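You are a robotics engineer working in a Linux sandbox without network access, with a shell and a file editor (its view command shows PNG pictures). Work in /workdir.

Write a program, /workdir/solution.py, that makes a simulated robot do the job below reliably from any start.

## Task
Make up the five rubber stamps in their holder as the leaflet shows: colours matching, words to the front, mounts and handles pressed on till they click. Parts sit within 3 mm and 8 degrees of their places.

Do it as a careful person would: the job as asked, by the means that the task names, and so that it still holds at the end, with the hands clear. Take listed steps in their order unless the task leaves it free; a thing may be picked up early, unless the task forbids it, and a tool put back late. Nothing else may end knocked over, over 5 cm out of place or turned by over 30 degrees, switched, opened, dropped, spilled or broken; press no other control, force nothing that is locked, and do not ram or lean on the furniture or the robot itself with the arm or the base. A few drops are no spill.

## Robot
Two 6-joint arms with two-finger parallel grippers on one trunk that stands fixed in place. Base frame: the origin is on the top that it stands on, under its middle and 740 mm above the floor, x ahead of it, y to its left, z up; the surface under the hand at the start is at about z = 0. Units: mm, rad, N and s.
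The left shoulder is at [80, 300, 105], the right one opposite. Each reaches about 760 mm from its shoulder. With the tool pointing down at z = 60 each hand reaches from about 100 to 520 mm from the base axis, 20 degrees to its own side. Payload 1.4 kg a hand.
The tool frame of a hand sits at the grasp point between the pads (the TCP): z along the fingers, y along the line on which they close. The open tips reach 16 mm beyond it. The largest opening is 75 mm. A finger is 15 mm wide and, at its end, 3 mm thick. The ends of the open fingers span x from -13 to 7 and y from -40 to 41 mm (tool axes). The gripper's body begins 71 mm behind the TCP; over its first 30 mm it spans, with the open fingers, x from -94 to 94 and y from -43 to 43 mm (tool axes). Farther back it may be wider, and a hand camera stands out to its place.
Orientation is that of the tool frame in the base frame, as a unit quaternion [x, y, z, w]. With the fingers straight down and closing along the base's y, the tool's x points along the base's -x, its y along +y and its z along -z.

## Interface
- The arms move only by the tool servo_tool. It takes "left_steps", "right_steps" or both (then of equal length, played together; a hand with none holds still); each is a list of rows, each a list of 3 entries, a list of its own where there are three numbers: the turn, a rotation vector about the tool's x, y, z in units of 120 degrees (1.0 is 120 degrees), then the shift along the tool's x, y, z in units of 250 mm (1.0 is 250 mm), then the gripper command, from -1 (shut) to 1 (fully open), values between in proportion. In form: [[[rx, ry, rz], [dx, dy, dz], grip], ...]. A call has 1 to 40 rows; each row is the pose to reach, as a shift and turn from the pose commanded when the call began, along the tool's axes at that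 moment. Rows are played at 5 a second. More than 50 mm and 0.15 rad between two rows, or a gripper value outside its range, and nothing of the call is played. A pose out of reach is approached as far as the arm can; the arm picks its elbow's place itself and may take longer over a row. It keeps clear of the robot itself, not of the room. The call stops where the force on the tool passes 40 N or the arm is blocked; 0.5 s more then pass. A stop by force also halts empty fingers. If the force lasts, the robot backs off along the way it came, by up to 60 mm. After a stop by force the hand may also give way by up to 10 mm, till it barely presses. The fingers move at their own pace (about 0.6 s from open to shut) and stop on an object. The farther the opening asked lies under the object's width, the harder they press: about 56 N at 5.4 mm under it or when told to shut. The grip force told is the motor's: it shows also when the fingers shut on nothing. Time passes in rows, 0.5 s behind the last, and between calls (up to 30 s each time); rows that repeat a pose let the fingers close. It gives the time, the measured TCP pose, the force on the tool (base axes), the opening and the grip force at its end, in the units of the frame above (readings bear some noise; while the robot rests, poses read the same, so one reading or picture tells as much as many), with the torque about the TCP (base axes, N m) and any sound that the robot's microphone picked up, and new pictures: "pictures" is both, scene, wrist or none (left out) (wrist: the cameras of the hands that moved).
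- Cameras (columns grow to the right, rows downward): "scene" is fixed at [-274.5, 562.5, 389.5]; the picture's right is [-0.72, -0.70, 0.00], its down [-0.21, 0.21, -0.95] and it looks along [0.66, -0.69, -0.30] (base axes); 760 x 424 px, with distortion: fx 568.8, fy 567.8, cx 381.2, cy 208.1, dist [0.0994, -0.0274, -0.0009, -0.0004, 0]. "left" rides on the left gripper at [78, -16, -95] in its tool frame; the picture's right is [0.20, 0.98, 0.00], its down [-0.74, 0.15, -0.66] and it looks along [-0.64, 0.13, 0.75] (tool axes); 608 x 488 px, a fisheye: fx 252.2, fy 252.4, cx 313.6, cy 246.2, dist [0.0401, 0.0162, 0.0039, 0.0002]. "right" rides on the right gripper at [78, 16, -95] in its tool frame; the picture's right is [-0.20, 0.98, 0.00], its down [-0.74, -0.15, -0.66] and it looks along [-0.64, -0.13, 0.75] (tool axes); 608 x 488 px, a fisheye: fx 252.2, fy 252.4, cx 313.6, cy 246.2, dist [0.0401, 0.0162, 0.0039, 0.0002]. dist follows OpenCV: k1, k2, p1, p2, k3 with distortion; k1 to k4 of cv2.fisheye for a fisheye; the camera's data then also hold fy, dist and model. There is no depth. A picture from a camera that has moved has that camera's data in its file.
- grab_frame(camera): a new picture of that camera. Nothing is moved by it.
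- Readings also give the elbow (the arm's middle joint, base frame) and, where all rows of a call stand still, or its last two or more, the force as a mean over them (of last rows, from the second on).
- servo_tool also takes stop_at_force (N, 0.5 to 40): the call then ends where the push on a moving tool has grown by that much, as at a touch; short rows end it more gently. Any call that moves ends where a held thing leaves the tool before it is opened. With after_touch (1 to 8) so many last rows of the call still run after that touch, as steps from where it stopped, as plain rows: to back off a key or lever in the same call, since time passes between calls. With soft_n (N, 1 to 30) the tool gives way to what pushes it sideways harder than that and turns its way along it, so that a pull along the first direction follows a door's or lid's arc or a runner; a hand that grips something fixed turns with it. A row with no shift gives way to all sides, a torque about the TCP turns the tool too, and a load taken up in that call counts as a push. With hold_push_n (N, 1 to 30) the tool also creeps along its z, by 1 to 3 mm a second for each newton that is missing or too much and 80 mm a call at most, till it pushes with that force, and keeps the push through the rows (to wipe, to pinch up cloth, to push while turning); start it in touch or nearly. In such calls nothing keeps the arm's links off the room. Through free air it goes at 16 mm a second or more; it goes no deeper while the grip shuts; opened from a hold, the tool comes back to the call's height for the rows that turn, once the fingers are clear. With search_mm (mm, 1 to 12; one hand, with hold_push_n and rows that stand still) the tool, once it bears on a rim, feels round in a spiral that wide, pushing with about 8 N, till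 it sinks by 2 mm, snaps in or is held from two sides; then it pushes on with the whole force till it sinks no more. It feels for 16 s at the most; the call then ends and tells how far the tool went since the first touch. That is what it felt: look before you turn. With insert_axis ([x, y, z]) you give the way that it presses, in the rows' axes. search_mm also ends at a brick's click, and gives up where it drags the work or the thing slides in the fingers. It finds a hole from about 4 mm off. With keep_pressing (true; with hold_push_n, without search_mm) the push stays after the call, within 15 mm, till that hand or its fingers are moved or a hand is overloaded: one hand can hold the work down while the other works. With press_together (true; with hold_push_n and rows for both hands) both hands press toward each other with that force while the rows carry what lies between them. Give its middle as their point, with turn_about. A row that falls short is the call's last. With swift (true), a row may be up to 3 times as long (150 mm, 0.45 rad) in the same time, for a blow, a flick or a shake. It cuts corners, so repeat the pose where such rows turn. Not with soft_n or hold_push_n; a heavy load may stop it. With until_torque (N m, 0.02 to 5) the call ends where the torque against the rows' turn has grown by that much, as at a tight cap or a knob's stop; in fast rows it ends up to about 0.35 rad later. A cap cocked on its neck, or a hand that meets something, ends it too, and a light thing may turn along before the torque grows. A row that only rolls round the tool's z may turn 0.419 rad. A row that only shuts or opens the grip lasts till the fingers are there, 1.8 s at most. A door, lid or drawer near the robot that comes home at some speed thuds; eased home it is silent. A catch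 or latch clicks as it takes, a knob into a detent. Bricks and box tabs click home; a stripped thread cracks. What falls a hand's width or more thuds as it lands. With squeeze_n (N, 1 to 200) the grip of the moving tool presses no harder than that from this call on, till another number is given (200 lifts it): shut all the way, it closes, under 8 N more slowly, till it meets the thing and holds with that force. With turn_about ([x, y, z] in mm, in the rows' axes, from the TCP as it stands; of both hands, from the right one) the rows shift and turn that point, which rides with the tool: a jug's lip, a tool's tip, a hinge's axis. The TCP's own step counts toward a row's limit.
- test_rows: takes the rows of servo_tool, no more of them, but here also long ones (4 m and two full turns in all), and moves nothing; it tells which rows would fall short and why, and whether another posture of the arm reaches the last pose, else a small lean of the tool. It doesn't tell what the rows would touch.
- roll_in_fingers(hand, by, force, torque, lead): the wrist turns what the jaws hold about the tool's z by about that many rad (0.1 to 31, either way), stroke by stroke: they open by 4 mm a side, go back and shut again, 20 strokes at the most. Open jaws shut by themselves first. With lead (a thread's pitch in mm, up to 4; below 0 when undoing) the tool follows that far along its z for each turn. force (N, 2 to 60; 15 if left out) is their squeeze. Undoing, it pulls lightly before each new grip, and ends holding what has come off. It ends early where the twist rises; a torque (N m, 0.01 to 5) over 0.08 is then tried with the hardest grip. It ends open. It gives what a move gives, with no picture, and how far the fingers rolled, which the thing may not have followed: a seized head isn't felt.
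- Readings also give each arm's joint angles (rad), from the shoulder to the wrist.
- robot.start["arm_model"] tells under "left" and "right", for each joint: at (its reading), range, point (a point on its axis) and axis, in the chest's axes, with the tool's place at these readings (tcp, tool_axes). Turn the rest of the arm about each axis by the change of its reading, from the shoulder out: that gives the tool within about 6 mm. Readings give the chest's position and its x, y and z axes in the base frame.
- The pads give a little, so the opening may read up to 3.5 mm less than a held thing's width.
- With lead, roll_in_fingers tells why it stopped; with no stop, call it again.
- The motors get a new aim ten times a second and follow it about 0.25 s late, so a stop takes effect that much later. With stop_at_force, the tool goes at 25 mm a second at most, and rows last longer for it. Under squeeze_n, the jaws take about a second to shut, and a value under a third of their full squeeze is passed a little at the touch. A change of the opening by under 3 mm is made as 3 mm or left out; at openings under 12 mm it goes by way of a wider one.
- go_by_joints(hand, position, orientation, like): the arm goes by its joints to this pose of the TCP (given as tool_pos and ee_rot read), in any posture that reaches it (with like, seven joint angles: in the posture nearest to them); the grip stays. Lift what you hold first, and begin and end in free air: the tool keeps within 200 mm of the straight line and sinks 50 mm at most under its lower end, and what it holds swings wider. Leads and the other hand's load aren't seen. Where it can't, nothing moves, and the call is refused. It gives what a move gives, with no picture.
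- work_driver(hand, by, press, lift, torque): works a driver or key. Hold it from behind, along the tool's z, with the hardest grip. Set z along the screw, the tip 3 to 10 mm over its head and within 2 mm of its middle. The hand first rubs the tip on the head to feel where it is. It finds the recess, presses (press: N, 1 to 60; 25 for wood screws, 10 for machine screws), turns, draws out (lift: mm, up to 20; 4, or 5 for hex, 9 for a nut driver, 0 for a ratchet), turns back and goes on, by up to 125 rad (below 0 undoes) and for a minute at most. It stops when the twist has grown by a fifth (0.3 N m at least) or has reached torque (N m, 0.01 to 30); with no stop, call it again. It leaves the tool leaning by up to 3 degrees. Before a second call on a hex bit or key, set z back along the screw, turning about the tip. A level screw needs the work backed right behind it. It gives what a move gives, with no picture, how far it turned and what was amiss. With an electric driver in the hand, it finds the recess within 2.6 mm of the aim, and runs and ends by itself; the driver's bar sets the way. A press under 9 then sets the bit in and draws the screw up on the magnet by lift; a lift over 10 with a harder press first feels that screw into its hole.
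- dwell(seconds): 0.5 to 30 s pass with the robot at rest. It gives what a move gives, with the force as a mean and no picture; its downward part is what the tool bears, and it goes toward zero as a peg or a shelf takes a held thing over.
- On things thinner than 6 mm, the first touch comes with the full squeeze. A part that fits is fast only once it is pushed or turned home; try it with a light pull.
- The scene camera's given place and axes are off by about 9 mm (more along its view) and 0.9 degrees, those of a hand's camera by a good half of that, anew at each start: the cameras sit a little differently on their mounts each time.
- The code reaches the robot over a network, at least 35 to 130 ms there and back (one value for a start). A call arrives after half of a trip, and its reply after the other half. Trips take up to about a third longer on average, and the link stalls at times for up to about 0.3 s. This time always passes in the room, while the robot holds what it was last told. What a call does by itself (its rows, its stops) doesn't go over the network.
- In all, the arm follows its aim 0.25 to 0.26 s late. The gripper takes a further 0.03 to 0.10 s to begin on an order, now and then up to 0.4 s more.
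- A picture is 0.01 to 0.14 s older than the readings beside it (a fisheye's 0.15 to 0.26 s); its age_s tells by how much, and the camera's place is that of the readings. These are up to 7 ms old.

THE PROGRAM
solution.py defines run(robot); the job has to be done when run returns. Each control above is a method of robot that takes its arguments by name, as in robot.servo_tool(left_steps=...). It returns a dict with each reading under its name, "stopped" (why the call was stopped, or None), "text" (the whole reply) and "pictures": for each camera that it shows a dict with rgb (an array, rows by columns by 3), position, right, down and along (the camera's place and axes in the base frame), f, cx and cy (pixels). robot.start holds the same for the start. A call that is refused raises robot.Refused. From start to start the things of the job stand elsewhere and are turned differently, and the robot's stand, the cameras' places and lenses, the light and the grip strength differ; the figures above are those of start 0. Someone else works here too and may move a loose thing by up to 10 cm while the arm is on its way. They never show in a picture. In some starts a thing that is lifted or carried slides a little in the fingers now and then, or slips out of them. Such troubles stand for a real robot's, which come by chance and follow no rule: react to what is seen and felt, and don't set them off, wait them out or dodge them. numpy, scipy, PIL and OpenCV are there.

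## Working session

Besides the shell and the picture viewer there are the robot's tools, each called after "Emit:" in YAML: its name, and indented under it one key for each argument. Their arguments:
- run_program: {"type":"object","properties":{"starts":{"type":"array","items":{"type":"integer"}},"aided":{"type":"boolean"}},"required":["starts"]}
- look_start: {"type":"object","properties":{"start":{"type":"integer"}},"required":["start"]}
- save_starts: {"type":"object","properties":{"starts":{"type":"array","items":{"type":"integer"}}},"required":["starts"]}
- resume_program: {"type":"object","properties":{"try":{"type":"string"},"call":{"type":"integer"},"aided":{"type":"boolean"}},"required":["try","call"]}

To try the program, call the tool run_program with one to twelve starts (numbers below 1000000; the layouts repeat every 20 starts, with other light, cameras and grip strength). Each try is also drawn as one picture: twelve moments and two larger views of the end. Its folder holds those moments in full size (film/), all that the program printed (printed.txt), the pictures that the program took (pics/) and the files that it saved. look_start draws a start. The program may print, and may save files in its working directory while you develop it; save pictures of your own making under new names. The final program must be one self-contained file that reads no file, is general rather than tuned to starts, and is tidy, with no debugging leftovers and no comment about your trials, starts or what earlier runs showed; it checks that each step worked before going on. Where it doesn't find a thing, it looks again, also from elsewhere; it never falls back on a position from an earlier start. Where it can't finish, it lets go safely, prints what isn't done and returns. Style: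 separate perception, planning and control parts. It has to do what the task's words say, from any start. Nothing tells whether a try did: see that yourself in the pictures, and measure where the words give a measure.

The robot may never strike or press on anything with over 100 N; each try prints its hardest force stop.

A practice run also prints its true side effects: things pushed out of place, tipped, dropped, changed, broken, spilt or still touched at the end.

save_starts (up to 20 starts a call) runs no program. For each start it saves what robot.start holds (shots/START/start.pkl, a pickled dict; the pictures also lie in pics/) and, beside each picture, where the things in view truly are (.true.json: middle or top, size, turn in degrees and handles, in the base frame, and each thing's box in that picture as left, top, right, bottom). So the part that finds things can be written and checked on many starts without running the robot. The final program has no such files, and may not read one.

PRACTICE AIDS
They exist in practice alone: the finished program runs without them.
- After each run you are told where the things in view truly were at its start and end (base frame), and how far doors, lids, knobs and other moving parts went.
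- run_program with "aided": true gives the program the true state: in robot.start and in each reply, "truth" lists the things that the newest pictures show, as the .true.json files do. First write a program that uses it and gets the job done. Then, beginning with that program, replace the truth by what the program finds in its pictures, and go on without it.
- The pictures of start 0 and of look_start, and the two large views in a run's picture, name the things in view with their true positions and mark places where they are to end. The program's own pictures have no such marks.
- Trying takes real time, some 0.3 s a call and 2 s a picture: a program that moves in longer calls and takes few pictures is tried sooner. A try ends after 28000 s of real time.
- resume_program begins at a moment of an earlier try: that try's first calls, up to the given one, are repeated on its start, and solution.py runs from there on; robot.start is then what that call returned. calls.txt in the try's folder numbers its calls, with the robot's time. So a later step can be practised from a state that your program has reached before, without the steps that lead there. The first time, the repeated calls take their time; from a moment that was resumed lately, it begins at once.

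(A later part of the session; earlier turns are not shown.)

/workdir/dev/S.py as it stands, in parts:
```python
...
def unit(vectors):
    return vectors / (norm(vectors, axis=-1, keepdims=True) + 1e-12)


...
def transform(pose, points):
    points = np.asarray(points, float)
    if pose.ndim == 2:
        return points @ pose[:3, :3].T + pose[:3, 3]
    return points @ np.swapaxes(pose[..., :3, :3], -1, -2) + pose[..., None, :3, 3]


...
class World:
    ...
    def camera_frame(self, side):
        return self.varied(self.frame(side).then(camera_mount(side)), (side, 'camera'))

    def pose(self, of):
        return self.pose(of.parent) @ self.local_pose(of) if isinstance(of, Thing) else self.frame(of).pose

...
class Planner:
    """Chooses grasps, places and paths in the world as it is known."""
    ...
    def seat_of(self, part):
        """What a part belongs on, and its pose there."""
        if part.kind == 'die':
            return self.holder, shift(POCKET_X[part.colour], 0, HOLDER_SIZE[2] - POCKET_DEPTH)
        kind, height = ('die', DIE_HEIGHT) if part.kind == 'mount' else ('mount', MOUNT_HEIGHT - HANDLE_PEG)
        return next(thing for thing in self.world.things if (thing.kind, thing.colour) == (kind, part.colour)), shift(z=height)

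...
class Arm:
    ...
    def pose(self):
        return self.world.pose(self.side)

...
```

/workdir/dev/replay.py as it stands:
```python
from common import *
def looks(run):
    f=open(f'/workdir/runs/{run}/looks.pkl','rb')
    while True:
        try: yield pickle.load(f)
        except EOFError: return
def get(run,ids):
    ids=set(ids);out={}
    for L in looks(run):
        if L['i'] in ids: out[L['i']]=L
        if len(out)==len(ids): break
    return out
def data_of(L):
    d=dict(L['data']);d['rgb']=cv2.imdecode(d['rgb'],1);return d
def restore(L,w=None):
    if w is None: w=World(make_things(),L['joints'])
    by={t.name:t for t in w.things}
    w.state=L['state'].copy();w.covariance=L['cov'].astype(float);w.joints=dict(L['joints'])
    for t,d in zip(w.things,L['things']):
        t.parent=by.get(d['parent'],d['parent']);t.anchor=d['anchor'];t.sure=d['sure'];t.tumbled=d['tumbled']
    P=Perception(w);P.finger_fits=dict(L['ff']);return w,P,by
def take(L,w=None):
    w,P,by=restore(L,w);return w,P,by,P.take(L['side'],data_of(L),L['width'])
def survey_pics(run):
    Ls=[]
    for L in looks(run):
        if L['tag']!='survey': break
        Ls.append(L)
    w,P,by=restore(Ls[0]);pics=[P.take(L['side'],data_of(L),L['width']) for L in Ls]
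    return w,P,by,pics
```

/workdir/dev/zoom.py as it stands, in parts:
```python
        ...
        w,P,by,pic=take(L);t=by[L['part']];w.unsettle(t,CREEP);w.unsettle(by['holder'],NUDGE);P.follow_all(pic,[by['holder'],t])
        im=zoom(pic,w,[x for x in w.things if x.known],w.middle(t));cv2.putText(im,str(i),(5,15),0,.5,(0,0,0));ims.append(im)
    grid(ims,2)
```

View /workdir/pics/m.png

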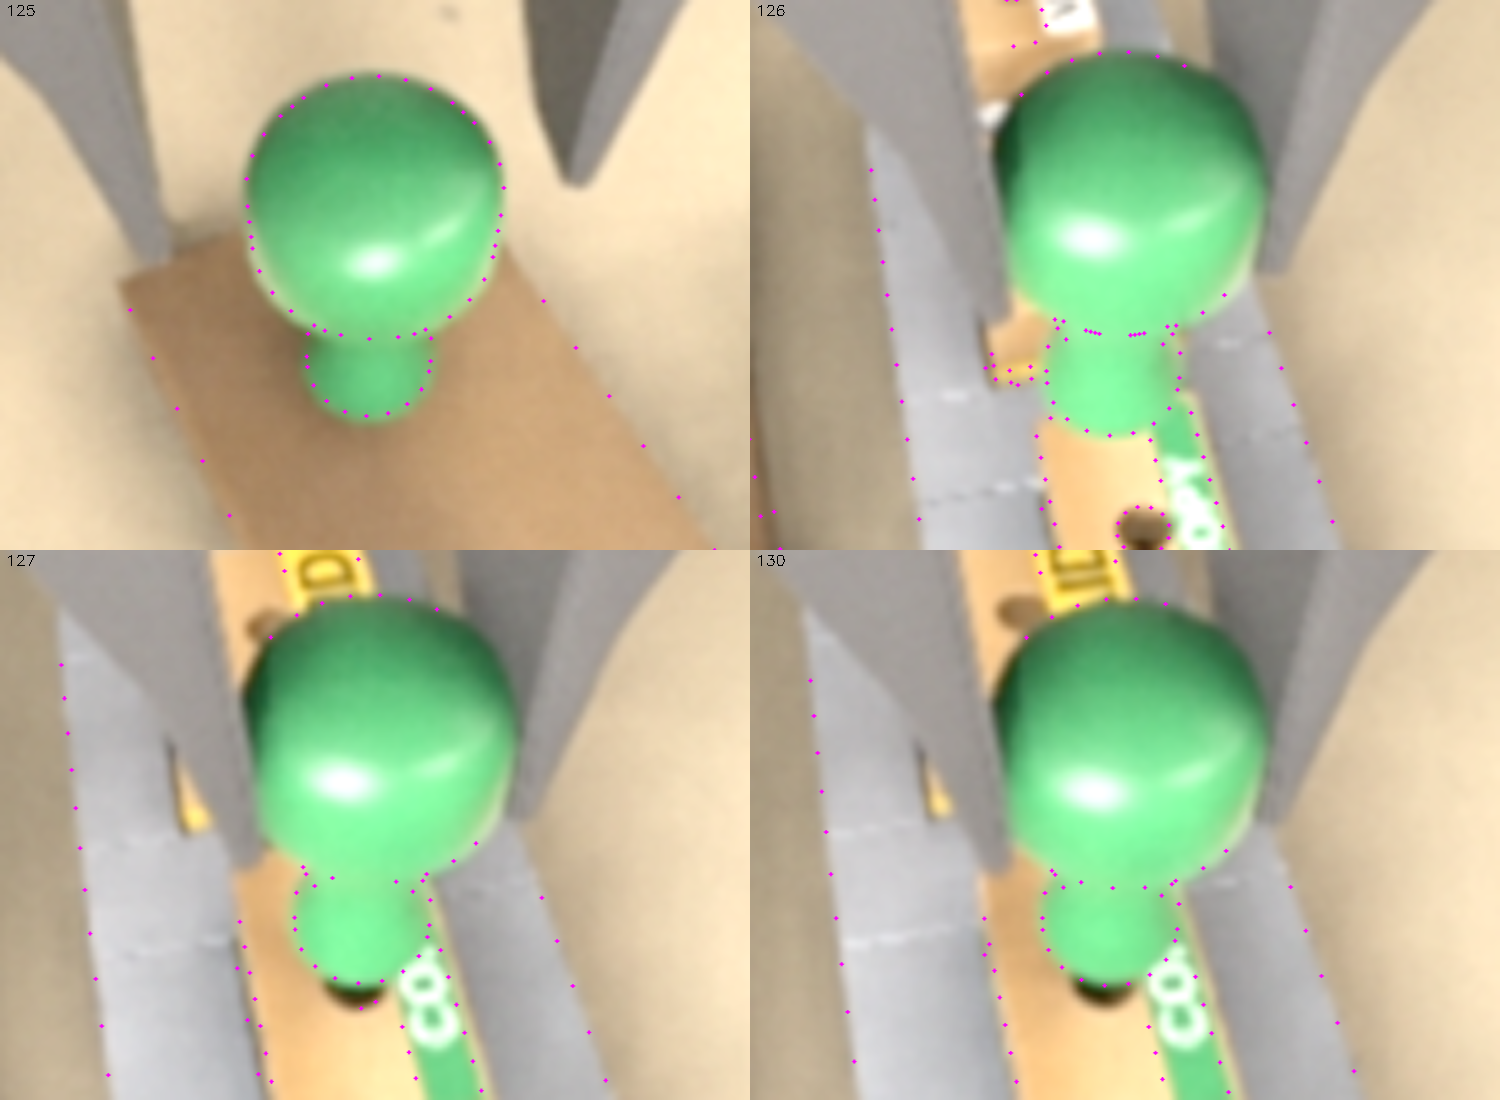

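```bash
cd /workdir; cat src/d_world.py | sed -n 1,213p; grep -n "DIE_PEG\b.*=\|HANDLE_PEG.*=\|POCKET_DEPTH.*=" src/b_shapes.py
```

```text
# ======================================================================================
# Perception: the filter over arms, cameras and things
# ======================================================================================

ON_TABLE = spread((30, 30, 0.1), (0.1, 0.1, 15))
MODEL_ERROR = spread(0.15, 0.1)


class Frame(namedtuple('Frame', 'pose jacobian')):
    """A pose, and how it moves along its own axes with each number of the filter's state."""

    def then(self, step):
        return Frame(self.pose @ step, adjoint(inv(step)) @ self.jacobian)

    def seen_from(self, other):
        pose = inv(other.pose) @ self.pose
        return Frame(pose, self.jacobian - adjoint(inv(pose)) @ other.jacobian)


class Thing:
    """A thing in the room. Its parent is None for the table, the side of a hand, or another thing."""

    def __init__(self, kind, colour, shape):
        self.kind, self.colour, self.shape = kind, colour, shape
        self.name = f'{colour} {kind}' if colour else kind
        self.parent, self.anchor = None, None
        self.sure = self.tumbled = False
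        self.refuted = ()

    @property
    def known(self):
        return self.anchor is not None and (not isinstance(self.parent, Thing) or self.parent.known)


class World:
    """Extended Kalman filter over the errors of the arms and cameras and the poses of the things."""

    ARM_ERRORS = {
        'base': spread((25, 15, 8), 0.15),
        'joints': np.diag(np.array([0.6, 0.6, 0.7, 3.2, 2.0, 2.2]) * DEG) ** 2,
        'sag': np.diag(np.array([0, 0.04, 0.06, 0.3, 0.3, 0.3]) * DEG) ** 2,
        'play': np.diag(np.array([0.14, 0.08, 0.08, 0.12, 0.12, 0.12]) * DEG) ** 2,
        'tool': spread((0.5, 0.5, 1.5), 0.1),
        'camera': spread((3, 3, 6), 0.4),
    }
    TOOL_OFFSET = shift(z=-3.0)

    def __init__(self, things, start_joints):
        self.things = things
        keys = [(side, name) for side in SIDES for name in self.ARM_ERRORS] + things
        self.block = {key: slice(6 * i, 6 * i + 6) for i, key in enumerate(keys)}
        self.state = np.zeros(6 * len(keys))
        self.covariance = np.zeros((len(self.state),) * 2)
        self.joints = {}
        self.barred = {side: [] for side in SIDES}
        for side in SIDES:
            for name, covariance in self.ARM_ERRORS.items():
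                self.loosen((side, name), covariance)
            # However the hand is truly turned, its fingertips are near to where they are read.
            self.set_joints(side, start_joints[side])
            self.correct(lambda: self.frame(side), self.pose(side), np.eye(3, 6) / 2.0, np.zeros(3))

    def error(self, key):
        return self.state[self.block[key]]

    def loosen(self, key, covariance):
        self.covariance[self.block[key], self.block[key]] += covariance

    def set_joints(self, side, joints):
        """Take new readings. The farther an arm has moved, the less is known of its play."""
        travel = np.abs(joints - self.joints.get(side, joints)).max()
        kept, block = np.exp(-travel / 0.06), self.block[side, 'play']
        self.state[block] *= kept
        self.covariance[block] *= kept
        self.covariance[:, block] *= kept
        self.loosen((side, 'play'), self.ARM_ERRORS['play'] * (1 - kept ** 2))
        self.loosen((side, 'joints'), self.ARM_ERRORS['play'] * 0.05 * min(travel, 1))
        self.joints[side] = joints

    # ---- frames ----

    def varied(self, frame, key):
        frame = frame.then(from_twist(self.error(key)))
        frame.jacobian[:, self.block[key]] += np.eye(6)
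        return frame

    def true_joints(self, side, joints):
        return (joints + self.error((side, 'joints')) + self.error((side, 'play'))
                + self.error((side, 'sag')) * gravity_torques(side, joints))

    def base_error(self, side):
        return shift(*ARM_BASE[side]) @ from_twist(self.error((side, 'base'))) @ shift(*-ARM_BASE[side])

    def frame(self, of):
        """The frame of the table (None), of a hand (its side) or of a thing."""
        if of is None:
            return Frame(np.eye(4), np.zeros((6, len(self.state))))
        if of not in SIDES:
            return self.varied(self.frame(of.parent).then(of.anchor), of)
        return self.hand_frame(of, np.concatenate([self.joints[of], *(self.error((of, name)) for name in self.ARM_ERRORS)]).tobytes())

    @lru_cache(maxsize=64)
    def hand_frame(self, side, _cache_key):
        frame = self.varied(self.frame(None).then(shift(*ARM_BASE[side])), (side, 'base'))
        angles, torques = self.true_joints(side, self.joints[side]) - JOINT_ZEROS, gravity_torques(side, self.joints[side])
        for i, (link, axis) in enumerate(zip(LINKS, JOINT_AXES)):
            frame = frame.then(shift(*link) @ turn(axis, angles[i]))
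            for name, gain in (('joints', 1), ('play', 1), ('sag', torques[i])):
                frame.jacobian[3:, self.block[side, name].start + i] += axis * gain
        return self.varied(frame.then(FLANGE_TO_TOOL @ self.TOOL_OFFSET), (side, 'tool'))

    def camera_frame(self, side):
        return self.varied(self.frame(side).then(camera_mount(side)), (side, 'camera'))

    def pose(self, of):
        return self.pose(of.parent) @ self.local_pose(of) if isinstance(of, Thing) else self.frame(of).pose

    def local_pose(self, thing):
        """The pose of a thing in its parent's frame."""
        return thing.anchor @ from_twist(self.error(thing))

    def local_pose_in(self, thing, other):
        return inv(self.pose(other)) @ self.pose(thing)

    def middle(self, thing):
        return transform(self.pose(thing), centre_of(thing.shape))

    def with_riders(self, thing):
        """A thing and all that stands on it."""
        return [thing] + [rider for other in self.things if other.known and other.parent is thing for rider in self.with_riders(other)]

    def free_holes(self):
        """The poses in the rack at which no handle is known to stand."""
        rack = self.things[1]
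        taken = np.array([handle.anchor[0, 3] for handle in self.with_riders(rack)[1:]])
        return [hole for hole in RACK_HOLES if rack.known and (np.abs(taken - hole[0, 3]) > 1).all()]

    def mount(self, side):
        return camera_mount(side) @ from_twist(self.error((side, 'camera')))

    def uncertainty(self, frame):
        return frame.jacobian @ self.covariance @ frame.jacobian.T

    def true_frames(self, side, joints):
        """Where the links and the tool truly are at these readings."""
        frames = [self.base_error(side) @ frame for frame in link_frames(side, self.true_joints(side, joints))]
        return frames[:-1] + [frames[-1] @ self.TOOL_OFFSET @ from_twist(self.error((side, 'tool')))]

    def joints_for(self, side, pose):
        """The readings at which the tool truly has this pose."""
        tool = self.TOOL_OFFSET @ from_twist(self.error((side, 'tool')))
        true = inverse(side, inv(self.base_error(side)) @ pose @ inv(tool))
        return true - (self.true_joints(side, true) - true)

    def boxes(self, leave_out=()):
        poses = {thing: self.pose(thing) for thing in self.things if thing.known and thing not in leave_out}
        return [(pose @ box, half) for thing, pose in poses.items() for box, half in thing.shape.boxes]

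    # ---- changes ----

    def save(self):
        return self.state.copy(), self.covariance.copy(), dict(self.joints), [dict(vars(thing)) for thing in self.things]

    def restore(self, saved):
        self.state, self.covariance, self.joints = (value.copy() for value in saved[:3])
        for thing, fields in zip(self.things, saved[3]):
            vars(thing).update(fields)

    def put(self, thing, parent, pose, covariance):
        """Start afresh on a thing; pose and covariance are in the parent's axes."""
        block = self.block[thing]
        thing.parent, thing.anchor = parent, pose
        self.state[block] = self.covariance[block] = self.covariance[:, block] = 0
        self.loosen(thing, in_own_axes(pose, covariance))

    def forget(self, thing):
        """Drop what is known of a thing's place; what stands on it keeps its place on it."""
        thing.parent, thing.anchor, thing.sure = None, None, False

    def hand_over(self, thing, parent):
        """Leave a thing where it is, but let it ride with another parent from now on."""
        relative, block = self.frame(thing).seen_from(self.frame(parent)), self.block[thing]
        thing.parent, thing.anchor = parent, relative.pose
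        self.state[block] = 0
        self.covariance[block] = relative.jacobian @ self.covariance
        self.covariance[:, block] = self.covariance @ relative.jacobian.T

    def unsettle(self, thing, covariance):
        """Allow that a thing has moved by so much along its parent's axes."""
        self.loosen(thing, in_own_axes(self.local_pose(thing), covariance))

    def correct(self, predict, pose, rows, values, limit=np.inf):
        """Take in that `rows` times the twist from `pose` to the frame `predict()` equals `values`.

        Nothing changes if that is more surprising than `limit`; returns whether it was taken in.
        """
        before = self.state.copy()
        noise = np.eye(len(rows)) + rows @ MODEL_ERROR @ rows.T
        for _ in range(3):
            frame = predict()
            jacobian = rows @ frame.jacobian
            innovation = values - rows @ to_twist(inv(pose) @ frame.pose) + jacobian @ (self.state - before)
            weight = inv(jacobian @ self.covariance @ jacobian.T + noise)
            gain = self.covariance @ jacobian.T @ weight
            self.state = before + gain @ innovation
        if innovation @ weight @ innovation > limit:
            self.state = before
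            return False
        self.covariance -= gain @ (jacobian @ self.covariance)
        self.covariance = (self.covariance + self.covariance.T) / 2
        return True


8:POCKET_PLAY, POCKET_DEPTH = 0.7, 5.0
11:DIE_HEIGHT, DIE_PEG = 10.0, 6.0
13:HANDLE_PEG = 10.0
```

```bash
cd /workdir/dev; cat > t74.py <<'E'
from replay import *
import glob,re,os
rows=[];allmiss={'mount':[],'handle':[]};n={'mount':[],'handle':[]}
for d in sorted(glob.glob('/workdir/runs/02[3-7]_*')):
    if not os.path.exists(d+'/log.txt'): continue
    run=os.path.basename(d);want={};part=None
    for l in open(d+'/log.txt'):
        m=re.match(r'== (\w+) (\w+) call',l)
        if m: part=m[2];pk=[];tot=0
        m=re.match(r'  look (\d+) . (\w+)',l)
        if m and m[2]=='check_hold': pk=[];look=int(m[1])
        if m and m[2]=='has_entered' and part!='die':
            n[part].append(tot-1)
            if len(pk)>2: want[look]=(part,np.array(pk))
        m=re.match(r'      \d+ \[(.*?)\] F',l)
        if m: pk.append([float(v) for v in m[1].split()]);tot+=1
    if not want: continue
    for i,L in get(run,want).items():
        w,P,by=restore(L);t=by[L['part']];onto=Planner(w).seat_of(t)[0];kind,pk=want[i]
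        eye=transform(inv(w.pose(onto)),w.camera_frame(L['side']).pose[:3,3]);ray=eye-transform(inv(w.pose(onto)),w.pose(t)[:3,3]);h=unit(ray[:2])
        dz=pk[:-2,2].max()-SEAT_DEPTH[kind]
        print(run,i,t.name,len(pk)-2,'dz %.1f'%dz,'along %.1f'%(pk[-2,:2]@h),'across %.1f'%(pk[-2,0]*h[1]-pk[-2,1]*h[0]),'ratio %.2f'%(norm(ray[:2])/ray[2]))
for k in n: print(k,np.bincount(n[k]))
E
OMP_NUM_THREADS=1 python t74.py; cat /tmp/tplan_new.txt | cut -c1-250
```

```text
024_start42 57 red mount 3 dz -0.2 along -0.1 across 0.3 ratio 1.41
024_start42 78 white mount 1 dz -1.9 along -0.1 across 0.6 ratio 1.09
024_start42 90 red handle 1 dz -0.5 along -0.2 across -0.2 ratio 0.55
024_start42 96 green handle 1 dz 0.7 along -1.2 across -0.3 ratio 0.53
024_start44 50 blue mount 2 dz 0.1 along 0.5 across 0.3 ratio 1.07
024_start44 57 red mount 1 dz -0.2 along 0.6 across 0.5 ratio 1.05
024_start44 65 green mount 2 dz -1.1 along 1.1 across -0.4 ratio 0.68
024_start44 85 blue handle 1 dz 0.0 along 0.5 across -0.3 ratio 0.67
024_start46 59 red mount 1 dz 0.2 along -0.9 across 0.0 ratio 0.72
024_start46 474 yellow mount 2 dz -0.4 along 0.9 across 0.6 ratio 0.72
024_start46 909 red handle 1 dz -0.1 along -0.6 across 0.1 ratio 0.57
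024_start49 50 blue mount 1 dz 0.8 along 0.8 across -0.1 ratio 1.07
024_start49 102 yellow handle 1 dz -0.7 along 0.1 across 0.3 ratio 0.68
024_start49 108 white handle 2 dz -0.8 along -0.3 across -0.1 ratio 0.66
024_start51 67 green mount 1 dz -0.9 along -0.0 across 0.9 ratio 0.26
024_start51 87 blue handle 1 dz -0.5 along -0.3 across -0.2 ratio 0.56
024_start53 85 blue handle 1 dz -0.4 along 0.3 across -1.3 ratio 0.69
024_start53 91 red handle 1 dz -0.3 along -0.6 across -1.4 ratio 0.69
024_start57 70 green mount 2 dz -1.4 along 0.1 across -0.1 ratio 0.67
024_start57 109 yellow handle 1 dz -0.8 along -0.6 across -0.1 ratio 0.51
026_start65 96 red handle 1 dz -0.4 along 0.6 across -0.8 ratio 0.42
026_start65 102 green handle 1 dz -0.5 along -0.8 across -0.0 ratio 0.57
026_start66 88 red handle 2 dz -0.1 along 0.7 across 0.6 ratio 0.52
026_start66 94 green handle 1 dz -0.4 along 0.2 across -0.3 ratio 0.50
026_start66 106 white handle 3 dz 0.1 along 1.0 across 0.6 ratio 0.51
026_start68 53 blue mount 2 dz -1.4 along -0.6 across 0.3 ratio 0.29
026_start68 67 green mount 3 dz -0.3 along 0.9 across 0.2 ratio 0.68
026_start68 81 white mount 1 dz -1.0 along -0.3 across -0.2 ratio 0.68
026_start68 93 red handle 1 dz -0.2 along 0.1 across -0.2 ratio 0.67
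026_start68 105 yellow handle 1 dz -1.2 along 0.7 across 0.5 ratio 0.64
026_start68 111 white handle 1 dz -0.8 along -0.3 across 0.6 ratio 0.64
026_start70 103 green handle 4 dz 2.6 along 3.0 across -0.3 ratio 0.61
026_start70 109 yellow handle 1 dz -1.2 along -0.0 across 0.4 ratio 0.63
026_start72 87 blue handle 1 dz -1.0 along 0.5 across 0.4 ratio 0.65
027_start75 61 blue mount 2 dz -0.5 along -0.2 across -0.3 ratio 0.68
027_start75 88 yellow mount 1 dz -0.9 along -0.7 across 0.4 ratio 0.68
027_start78 52 blue mount 1 dz -0.5 along -0.9 across -0.2 ratio 0.47
027_start78 76 yellow mount 1 dz -1.0 along -1.0 across 0.2 ratio 0.69
027_start78 83 white mount 1 dz -1.5 along -0.2 across 0.6 ratio 0.69
027_start78 89 blue handle 1 dz -0.9 along 0.5 across -0.9 ratio 0.55
027_start83 105 blue handle 2 dz 0.1 along 0.5 across 0.0 ratio 0.60
027_start84 69 blue mount 4 dz -0.2 along -0.9 across 1.2 ratio 0.67
027_start84 109 white mount 1 dz -1.4 along -0.6 across 0.6 ratio 0.68
027_start86 72 green mount 1 dz 0.2 along -0.8 across 0.2 ratio 0.67
027_start86 147 red handle 1 dz 1.9 along 0.2 across 1.8 ratio 0.11
027_start87 83 yellow mount 1 dz -0.5 along 0.1 across 0.1 ratio 0.68
027_start89 101 red mount 3 dz -0.2 along -0.2 across 0.8 ratio 1.11
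027_start89 108 yellow mount 1 dz -0.6 along -1.1 across 0.6 ratio 0.73
027_start89 164 green mount 5 dz 0.5 along 1.5 across 1.1 ratio 0.68
027_start89 178 green handle 5 dz -0.7 along -0.4 across 0.8 ratio 2.60
027_start93 93 green mount 1 dz -0.7 along -0.0 across 0.3 ratio 0.64
027_start93 138 blue handle 1 dz -0.1 along -0.1 across -0.8 ratio 0.61
027_start93 152 red handle 1 dz -1.3 along -0.4 across 0.3 ratio 0.11
027_start93 164 yellow handle 2 dz -0.2 along 0.2 across -0.2 ratio 0.60
mount [ 0 91 15  6  3  0  0  1  0  1  1  0  0  0  0  0  0  0  0  0  1]
handle [ 0 84 20  5  2  5  0  0  0  1  1  0  1  0  1]
0 20s 41 db:R1 dr:L4 dg:L7R0 dy:L9(20/20)R0 mb:R1 mr:R2 hr:L16(44/37)
1 25s 41 db:R22(30/30)R0 dg:R1 dw:L7R0 mb:R5(22/22) mr:R12(37/37)R0 mw:R3 hr:R1 hg:R1
2 25s 45 db:R1 dr:R1 dy:L7R0 dw:R2 mb:R8(22/22)R0 mr:R9(22/22) my:R2 mw:R2
```

```bash
cd /workdir; show(){ awk -v k="^== $2" -v n=$3 '$0~k{c++} c==n' runs/$1/log.txt | head -$4 | grep -v "^  look.*\(pick\|view\| grip\)" | sed 's/ F \[.*//; s/ H:.*//' | cut -c1-170 | awk '/^      [0-9]/{printf "%s%s%s%s%s |",$2,",",$3 (($2=="[")?","$4","$5:","$4),"","";next} {print}'; }; show 027_start86 "red handle" 5 58; echo; grep -n "^== green handle" runs/027_start89/log.txt; show 027_start89 "green handle" 2 60
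```

```text
== red handle call 838 t 1436 real 1080
  grip left [ 111. -113.   22.] lean 37 w 26.6 hold [-7.5  0.  51.5] room 0.47
  down 2.8>2.8 1.6>1.5 0.6>0.5
  gripped 25.1 inhand [ 0.3 -0.   0.6  0.   0.1  0. ]
  look 144 l check_hold<check_hold hr:14/14
    before [-16.7  -2.3  42.9   0.4  -0.   -0. ] after [-18.4  -1.6  41.5   0.3  -0.1   0.4] inhand [-0.5  0.1  1.2  0.  -0.3  0.1] w 25.1
  look 145 l check_hold<check_hold hr:14/14
    before [-0.2 -0.4 10.7 -0.2  0.1  0. ] after [ 0.5 -0.6 10.1 -0.3  0.3 -0.3] inhand [-0.5  0.1  1.4  0.  -0.3  0.1] w 25.1
[,0.4,0.3,6.3 |[,1.,0.5,6. |  look 146 l has_entered
    entered False
  look 147 l check_hold<check_hold hr:13/13
    before [-1.1  0.1 15.9  0.3  0.2 -0. ] after [-1.2  0.  15.3  0.1  0.4 -0.1] inhand [-0.6  0.2  1.6 -0.1 -0.2  0.1] w 25.1
[,1.1,1.3,11.9 |[,1.8,-0.4,6.8 |[,3.2,-0.1,6.2 |  look 148 l has_entered
    entered False
  look 149 l check_hold<check_hold hr:12/13
    before [-1.2  0.3 10.  -0.2  0.3 -0.2] after [-1.2  0.6  9.2 -0.3  0.5 -0.5] inhand [-0.6  0.2  1.8 -0.1 -0.2  0.1] w 25.1
[-1.,2.2,10.1 |[,0.1,0.2,10.3 |[,0.6,-1.4,9.8 |[-1.1,0.6,9.9 |[-0.4,-0.4,10.2 |[,1.1,-0.2,10. |[,0.6,1.,11.2 |[-0.2,-0.9,9.9 |[-1.1,-1.3,9.9 |  look 150 l check_hold<check_hold hr:13/13
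    before [-0.4 -0.7 14.2 -0.2  0.1 -0. ] after [-0.5 -0.8 13.4 -0.1  0.2 -0.1] inhand [-0.7  0.2  2.   0.  -0.1  0.1] w 25.1
[-0.2,1.6,9. |[,0.6,0.2,9.8 |[,0.3,0.4,9.7 |[,0.5,-0.,9.8 |[-0.2,0.3,9.7 |[-0.8,-1.,9.9 |[,0.7,-0.7,9.9 |[-0.5,0.1,9.9 |[-2.,0.5,9.9 |[,1.5,0.2,9.7 |[,0.4,0.1,10. |[,1.,-1.9,9.8 |[,1.6,2.1,8.9 |[-0.4,-3.,9.9 |  !! SETBACK red handle it does not go in
  look 151 l check_hold<check_hold hr:14/14
    before [ 89.5 -68.8   7.4  57.2  65.5 -66.8] after [ 93.1 -66.6   3.7  55.8  66.5 -65.6] inhand [-0.8  0.3  2.   0.1  0.1  0.1] w 25.1
[,89.4,-51.5,-27.4 |  let_go None [ 211.4 -211.2    7.3] clicks 0
== green handle call 925 t 1645 real 1182
  grip right [ 417. -351.   59.] lean 0 w 26.6 hold [-0.1  0.  53. ] room 0.47
  down 3.7>3.7 0.9>0.8 0.8>0.8 0.7>0.7

452:== green handle call 1092 t 0 real 1296
460:== green handle call 1117 t 1986 real 1308
472:== green handle call 1152 t 2056 real 1340
514:== green handle call 1226 t 2210 real 1413
== green handle call 1117 t 1986 real 1308
  located green handle [ 397.  -418.5   19.3] tilt 116 head 100 True [39, 38, 36, 17, 7, 13, 3, 21, 12, 18, 25, 9]
  grip right [ 401. -432.   23.] lean 9 w 26.6 hold [-8.5  0.  43.2] room 0.31
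  down 3.7>3.7 1.1>1.1 -0.9>-0.9
  gripped 25.2 inhand [-2.2  0.2 -0.7  0.1  0.1  0. ]
  look 173 r check_hold<check_hold hg:27/29
    before  after  inhand [-2.1  0.8 -1.8  1.  -0.2  0. ] w 25.2
  let_go None [ 200.6 -248.5    9.1] clicks 0
```

```bash
cd /workdir; show(){ awk -v k="^== $2" -v n=$3 '$0~k{c++} c==n' runs/$1/log.txt | head -$4 | grep -v "^  look.*\(pick\|view\| grip\)" | sed 's/ H:.*//' | cut -c1-170 ; }; show 027_start86 "red handle" 1 30;  show 027_start89 "green handle" 3 42; grep -n "def has_entered" -A14 src/f_perception.py; grep -n "def follow_held" -A22 src/f_perception.py; grep -n "^CREEP\|^GRIP_PLAY\|^NUDGE\|POCKET_SHIFT.*=" src/*.py
```

```text
== red handle call 685 t 0 real 912
  grip right [ 414. -103.   59.] lean 0 w 26.6 hold [-0. -0. 53.] room 0.35
  down 6.0>5.9 1.2>1.1 0.2>0.1
  gripped 25.1 inhand [-0.8  0.1  0.4  0.4  0.2 -0. ]
  look 122 r check_hold<check_hold hr:24/39
    before [-0.8 -0.1 46.3 -0.1 -0.1  0.1] after [-1.8 -4.6 37.3 -1.1  1.7  0.7] inhand [ 0.7  0.7 -2.9  0.9  2.  -0. ] w 25.1
  look 123 r check_hold<check_hold hr:26/40
    before [-0.3  0.1 13.5 -0.2 -0.  -0. ] after [-0.6 -4.1  9.  -1.6  0.1  0.1] inhand [ 0.9  0.7 -3.3  0.6  2.2 -0. ] w 25.1
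      713 [-0.3  2.3  4.9  0.8  0.  -0.2] F [-0.2 -0.8  0.3] 
      714 [ 0.8  2.8  0.6  0.9 -0.1 -0.3] F [-0.2 -0.2  2. ] 
  look 124 r has_entered
    entered False
  look 125 r check_hold<check_hold hr:26/39
    before [-0.2  1.2 12.5  0.3  0.   0.1] after [-0.5 -3.4  7.8 -1.1  0.1  0.3] inhand [ 1.2  0.8 -3.8  0.5  2.2 -0. ] w 25.1
      721 [-0.6 -0.8  5.6 -0.2  0.4 -0.1] F [ 0.3  0.1 -0.2] 
      722 [-1.   0.7  0.5  0.1  0.4 -0.2] F [-0.3 -0.3  0.2] 
  look 126 r has_entered
    entered True
  seated [-1.1  0.6  0.4  0.2  0.4 -0.2]
      725 [ 0.7  1.3 -2.7  0.3 -0.4 -0.2] F [ 0.3  0.1 16.9] 
      726 [ 1.1  1.4 -3.1  0.2 -0.3 -0.3] F [-0.3 -0.2 21.2] 
      727 [ 1.8 -0.3 -4.6 -0.  -0.6 -0.3] F [ 1.3  0.2 23.8] 
      728 [ 2.4 -0.9 -6.  -0.  -0.7 -0.2] F [ 0.5 -0.3 26.1] 
      729 [ 0.5  2.1  0.7  0.7  0.1 -0.5] F [ 0.1 -0.7 -1.4] 
  !! SETBACK red handle it does not click
  look 127 r check_hold<check_hold hr:31/39
    before [ -77.7 -161.1    0.2  -28.5   35.    -7.3] after [ -77.2 -166.7   -2.   -29.5   34.4   -7.1] inhand [ 1.3  0.6 -3.7  0.2  2.1 -0. ] w 25.1
      738 [ -91.2 -173.6  -33.3  -28.8   35.5   -7.4] F [-0.1 -0.6  0.1] 
== green handle call 1152 t 2056 real 1340
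  grip right [ 174. -205.   25.] lean 30 w 26.6 hold [-9.3 -0.  53.6] room 0.46
  down 2.8>2.9 0.9>0.8 0.6>0.6
  gripped 25.2 inhand [ 0.6  0.1 -1.1  0.  -0.3 -0.1]
  look 176 r check_hold<check_hold hg:32/39
    before [-19.8   0.7  36.8   0.2   0.4   0.3] after [-19.3   0.6  37.4  -0.3   0.5   0.2] inhand [ 0.9 -0.4 -0.3 -0.6 -0.2 -0. ] w 25.2
  look 177 r check_hold<check_hold hg:34/42
    before [ 0.4  1.3 12.3  0.4 -0.1  0.2] after [ 0.3  1.8 12.5  0.7 -0.   0.1] inhand [ 0.9 -0.3 -0.3 -0.4 -0.2 -0.1] w 25.2
      1180 [ 0.8 -2.3  9.7 -0.6 -0.2 -0.1] F [-0.8 -2.   4.6] 
      1181 [ 1.6  0.8  9.6 -0.3 -0.7 -0.1] F [-0.3 -0.8  4.1] 
      1182 [-0.6 -0.9  9.7 -0.7 -0.5 -0.1] F [-0.2 -0.8  4.6] 
      1183 [ 0.3  0.9  9.6 -0.5 -0.5 -0.2] F [-0.7 -1.2  4.5] 
  look 178 r check_hold<check_hold hg:36/39
    before [ 0.8 -1.  14.4 -0.   0.2  0. ] after [ 0.  -1.7 13.9 -0.3  0.7 -0.1] inhand [ 0.7 -0.5 -0.4 -0.6  0.4 -0.1] w 25.2
      1188 [ 2.3  0.4  9.3 -0.1 -0.8 -0.4] F [-0.5  0.6  5.2] 
      1189 [ 1.5 -0.7  9.  -0.3 -0.8 -0. ] F [-1.   0.1  4.8] 
      1190 [ 0.4  0.1  8.7 -0.2 -0.7  0.1] F [ 0.3 -0.7  4.6] 
      1191 [ 0.7  0.1  7.9 -0.  -0.8  0.1] F [ 0.2 -1.2  4. ] 
      1192 [-0.6  0.8  7.3 -0.3 -0.6 -0.1] F [ 0.3 -0.3  3.9] 
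      1193 [-0.8 -0.4  6.7 -0.2 -0.6 -0.1] F [-0.2 -1.4  3.5] 
      1194 [ 2.3 -0.5  5.3 -0.2 -1.6 -0. ] F [0.2 0.3 3.7] 
  look 179 r has_entered
    entered False
  look 180 r check_hold<check_hold hg:26/39
    before [-0.4 -1.2 13.2 -0.5 -0.1  0.1] after [-6.6 -2.9 14.  -1.9  6.6  0.2] inhand [-5.4 -1.4  0.7 -1.9  7.1 -0. ] w 25.2
      1201 [ 1.8  0.8  7.3 -0.1 -0.4  0.3] F [-1.2 -0.9  1.1] 
      1202 [ 4.5  0.7  6.2  0.2 -1.2 -0.1] F [-0.5 -0.3  3.5] 
  look 181 r has_entered
    entered False
  look 182 r check_hold<check_hold hg:30/41
    before [ 0.4 -1.8 12.3 -0.5  0.1 -0.1] after [ 1.4 -2.6 12.5 -1.   0.1 -0.4] inhand [-4.4 -1.9  0.9 -2.4  7.1 -0. ] w 25.2
      1209 [-0.8 -0.8  5.8  0.2  0.2 -0. ] F [-0.1 -0.9  2.4] 
      1210 [ 2.5 -0.9  3.9 -0.  -0.7 -0. ] F [ 0.1 -0.8  2.7] 
  look 183 r has_entered
    entered False
  !! SETBACK green handle it does not go in
  look 184 r check_hold<check_hold hg:28/41
    before [ 35.6 188.8   9.7  83.7  46.1 -98.5] after [ 35.2 188.2   5.9  82.4  45.5 -99.4] inhand [-1.  -2.4  0.9 -2.4  6.  -0. ] w 25.2
      1222 [ 46.2 194.3 -26.8  83.7  45.4 -97.7] F [0.7 0.1 3.2] 
  let_go None [ 144.8 -142.5    7.5] clicks 0
156:    def has_entered(self, picture, part, onto, goal):
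157-        """Whether the part in the hand is straight on its peg or in its hole. The arm is loaded, so nothing is learnt."""
158-        before = self.world.save()
159-        self.follow_all(picture, [self.holder], [part])
160-        entered = self.follow_held(picture, part, 25 * CREEP) >= 0 and sits_in(part, self.world.local_pose_in(part, onto), goal, 4.5)
161-        self.world.restore(before)
162-        return entered
163-
164-    def is_seated(self, picture, part, seat):
165-        """Whether a part is seen in its seat, level and with its word to the front."""
166-        seen = self.follow_all(picture, [self.holder, part])
167-        if seen[part] <= 0 or not sits_in(part, self.world.local_pose(part), seat) or self.lettering(picture, part) < -0.2:
168-            return False
169-        level = seat @ turn(Z, heading(inv(seat) @ self.world.local_pose(part)))
170-        rows = np.diag([1 / 0.6, 1 / 0.6, 1 / 0.3, 2 / DEG, 2 / DEG, 0])
115:    def follow_held(self, picture, part, creep):
116-        """Follow a part in the fingers. It counts as having slid only if that suits the picture far better."""
117-        before = self.world.save()
118-        self.world.unsettle(part, creep)
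119-        firm, unslid = self.follow(picture, part), self.world.save()
120-        self.world.restore(before)
121-        self.world.unsettle(part, SLIDE)
122-        slid = self.follow(picture, part)
123-        if slid > 0 and (firm <= 0 or firm < slid / 2 - 2):
124-            return slid
125-        self.world.restore(unslid)
126-        return firm if firm >= 0 else self.follow(picture, part, DIM_SHARE)
127-
128-    def centre_in_hand(self, part, hold):
129-        """The fingers bring what they shut on to their middle and square to their pads."""
130-        middle = KNOB_MIDDLE if part.kind == 'handle' else part.shape.boxes[0][0][:3, 3]
131-        now = self.world.local_pose(part) @ shift(*middle)
132-        across = inv(hold)[1, :3] if part.kind == 'handle' else np.eye(3)[np.abs(now[1, :3]).argmax()]
133-        across = now[:3, :3] @ across * np.sign(now[1, :3] @ across)
134-        square = make_pose(from_twist(np.r_[0, 0, 0, np.cross(across, Y)])[:3, :3] @ now[:3, :3], now[:3, 3] * (1, 0, 1))
135-        rows = np.diag([0, 1 / 0.7, 0, 1 / DEG, 0, 1 / DEG]) @ np.kron(np.eye(2), square[:3, :3])
136-        self.world.correct(lambda: self.world.frame(part).then(shift(*middle)).seen_from(self.world.frame(part.parent)),
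137-                           square, rows, np.zeros(6))
src/f_perception.py:12:NUDGE = spread((0.4, 0.4, 0), (0, 0, 0.15))
src/f_perception.py:14:GRIP_PLAY = spread((0.4, 1.5, 0.4), (1.5, 0.5, 2.0))
src/f_perception.py:15:CREEP = spread(0.07, 0.15)
src/f_perception.py:17:POCKET_SHIFT = spread((0.6, 0.6, 0), (0, 0, 0.6))
```

```bash
cd /workdir; grep -n "look 12[2-6] " runs/027_start86/log.txt | cut -c1-200; cd dev; sed -i 's/im=zoom(pic,w,\[x for x in w.things if x.known\],w.middle(t))/im=zoom(pic,w,[x for x in w.things if x.known],w.middle(t),*([(250,183),3] if os.environ.get("WIDE") else []))/; s/^from replay import \*/from replay import *\nimport os/' zoom.py; WIDE=1 OMP_NUM_THREADS=1 python zoom.py 027_start86 122 123 124 126; cat /tmp/tplan_new.txt | cut -c1-250
```

```text
281:  look 122 r check_hold<check_hold hr:24/39 H:61/78 R:84/84 L:14/14 mb:51/57 mr:65/66 hy:45/54 hw:38/38
283:  look 123 r check_hold<check_hold hr:26/40 H:57/64 R:81/81 L:12/12 mb:53/57 mr:49/50 hg:32/32 hy:49/56 hw:27/27
287:  look 124 r has_entered H:54/54 R:80/80 mb:54/57 mr:45/47 hg:34/34 hy:45/54 hw:25/25 hr:18/28
289:  look 125 r check_hold<check_hold hr:26/39 H:58/69 R:82/82 L:13/13 mb:53/57 mr:48/50 hg:34/34 hy:50/56 hw:27/27
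293:  look 126 r has_entered H:52/55 R:80/80 mb:52/57 mr:46/47 hg:34/34 hy:46/54 hw:22/22 hr:20/30
0 20s 41 db:R1 dr:L4 dg:L7R0 dy:L9(20/20)R0 mb:R1 mr:R2 hr:L16(44/37)
1 25s 41 db:R22(30/30)R0 dg:R1 dw:L7R0 mb:R5(22/22) mr:R12(37/37)R0 mw:R3 hr:R1 hg:R1
2 25s 45 db:R1 dr:R1 dy:L7R0 dw:R2 mb:R8(22/22)R0 mr:R9(22/22) my:R2 mw:R2
3 17s 37 db:L3 dr:L2 dg:L7R0 dy:R1 dw:R1
4 20s 48 db:L8R0 dg:R2 dy:L7R0 dw:R1 mb:R2 mr:R2 hb:R1
5 19s 42 db:L4 dr:L4 dg:L8R0 dy:L7R0 hr:R2 hy:R1
6 17s 28 db:L7(22/22) dg:R1 dw:R1 mb:? mw:? hb:? hr:R7(22/22) hg:R9(30/30) hy:R7(22/22) hw:?
7 22s 46 dr:R2 dg:L8R0 dy:R5(22/22) dw:L7R0 hr:R1 hg:R20R18(37/44)
```

View /workdir/pics/m.png

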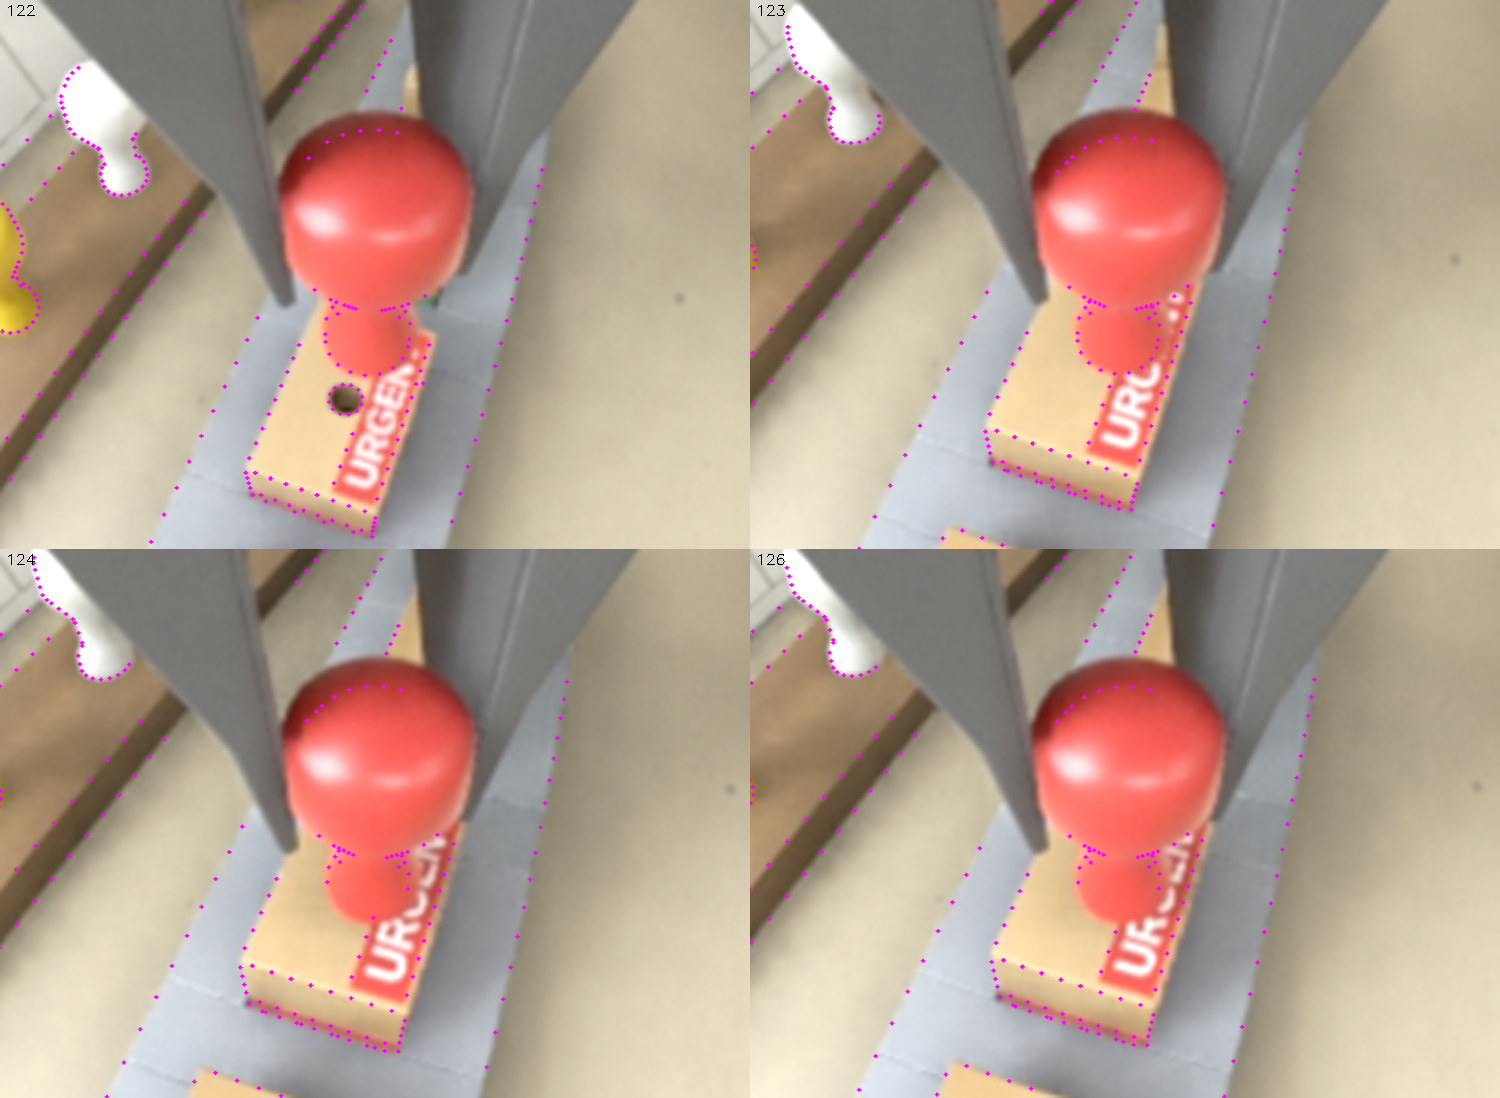

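```bash
cd /workdir; sed -n 236,282p runs/027_start86/log.txt | cut -c1-190; grep -n "stop" runs/027_start86/log.txt | cut -c1-200 | head
```

```text
    entered True
  seated [-0.4  0.1  0.6  0.1  0.1 -0.2]
   call 561 servo_tool None ['heard: snap']
      561 [-0.  -0.  -2.9 -0.   0.1 -0.1] F [ 0.3 -0.7 17.3] 
      562 [ 0.6 -0.4 -0.4 -0.1  0.  -0.2] F [ 0.9 -0.2  2.1] 
  let_go white die [ 328.9 -365.2   25.8] clicks 1
  look 92 r finish_part H:77/110 mw:40/48 R:82/85 L:13/14 dr:18/19 dg:11/20 mr:72/73 mg:67/75 my:52/74 hr:49/52 hg:50/56 hy:49/54 hw:12/25
  check True [-0.1 -0.  -0.  -0.   0.  -0.1]
== blue handle call 568 t 0 real 796
  look 93 r pick H:55/58 hb:33/45 R:71/75 L:6/27 mg:36/36 my:73/101 mw:66/86 hg:34/41 hy:45/53 hw:36/41
  grip right [ 416. -288.   59.] lean 0 w 26.6 hold [-0. -0. 53.] room 0.45
  down 3.5>3.5 -0.5>-0.5
  look 94 r grip hb:41/51 H:40/46 R:68/71 L:0/17 dy:18/19 mg:26/26 my:77/101 mw:79/86 hg:24/24 hy:39/46 hw:37/45
  gripped 25.1 inhand [-0.9 -1.9  0.5 -0.2 -0.  -0. ]
  INJECT hover
  !! SETBACK blue handle it slipped out of the fingers
== blue handle call 590 t 967 real 808
  look 95 r view<look_closely H:82/91 hb:13/34 R:92/92 L:19/23 mb:21/24 mr:52/54 mg:66/69 my:21/25 hr:49/50 hg:24/26 hy:30/43 hw:53/54
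  look 96 l view<look_closely H:86/98 hb:14/35 R:111/114 L:16/33 mb:32/38 mr:49/49 hr:28/32 hy:43/52 hw:53/54
  look 97 r view<look_closely H:67/75 hb:14/38 R:71/75 L:21/57 db:17/23 dg:15/16 mb:45/64 mr:67/78 mg:66/85 hr:46/50 hy:51/53 hw:39/54
  look 98 r view<look_closely H:40/43 hb:6/33 R:28/31 L:7/18 mb:35/38 mr:29/37 hr:53/56 hy:21/26
   call 620 servo_tool None ['the left forearm leant on something, up to 9 N']
   call 623 servo_tool None ["left hand out of reach, approached as far as the arm can: row 1 (row 1: the arm would meet the robot's body; s", 'the left forearm leant on something, up to 6 N
   call 624 servo_tool None ['the left forearm leant on something, up to 5 N']
survey leaflet 2.93 [ 571. -178.] -90; blue die [177, 176, 176, 176] d330 a-18; red die [208, 208, 209, 209] d116 a-87; green die [202, 216, 204, 200] d329 a26; yellow die [142, 166, 165, 14
  look 114 l view<look_closely H:67/89 hb:53/62 R:23/49 L:5/30 db:15/22 mb:10/26 hr:16/42
  look 115 l view<look_closely hb:53/60 R:11/19 L:4/43 hr:8/40
  located blue handle [538.   37.9  12. ] tilt 81 head -10 True [-15]
  !! SETBACK blue handle no hand can take it
== blue handle call 670 t 0 real 889
  look 116 l view<look_closely hb:53/60 R:9/18 L:1/42 hr:20/20
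  look 117 l view<look_closely H:40/58 hb:56/62 R:54/58 L:3/22 hr:40/42
  located blue handle [544.1  43.4  12.1] tilt 80 head -9 True [-15]
  !! SETBACK blue handle no hand can take it
== blue handle call 678 t 0 real 899
  look 118 l view<look_closely H:46/59 hb:54/62 R:58/60 L:3/17 hr:42/42
  look 119 l view<look_closely hb:53/60 R:18/18 L:11/39 hr:18/23
  located blue handle [544.7  42.7  12.2] tilt 80 head -9 True [-15]
  !! SETBACK blue handle no hand can take it
== red handle call 685 t 0 real 912
  look 120 r pick H:48/78 hr:36/49 R:12/29 L:23/25 dg:9/14 mb:11/40 mr:16/74 mg:27/99 hy:3/34 hw:4/28
  grip right [ 414. -103.   59.] lean 0 w 26.6 hold [-0. -0. 53.] room 0.35
  down 6.0>5.9 1.2>1.1 0.2>0.1
  look 121 r grip hr:25/51 H:35/65 R:3/27 L:15/22 dg:8/16 mb:55/61 mr:20/74 mg:16/53 hy:12/39 hw:2/19
  gripped 25.1 inhand [-0.8  0.1  0.4  0.4  0.2 -0. ]
  look 122 r check_hold<check_hold hr:24/39 H:61/78 R:84/84 L:14/14 mb:51/57 mr:65/66 hy:45/54 hw:38/38
    before [-0.8 -0.1 46.3 -0.1 -0.1  0.1] after [-1.8 -4.6 37.3 -1.1  1.7  0.7] inhand [ 0.7  0.7 -2.9  0.9  2.  -0. ] w 25.1
316:   call 775 servo_tool stopped in row 1 (right hand): the force on the tool passed its limit at 40 N (the readings are from after the stop); the commanded pose is now the measured one []
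```

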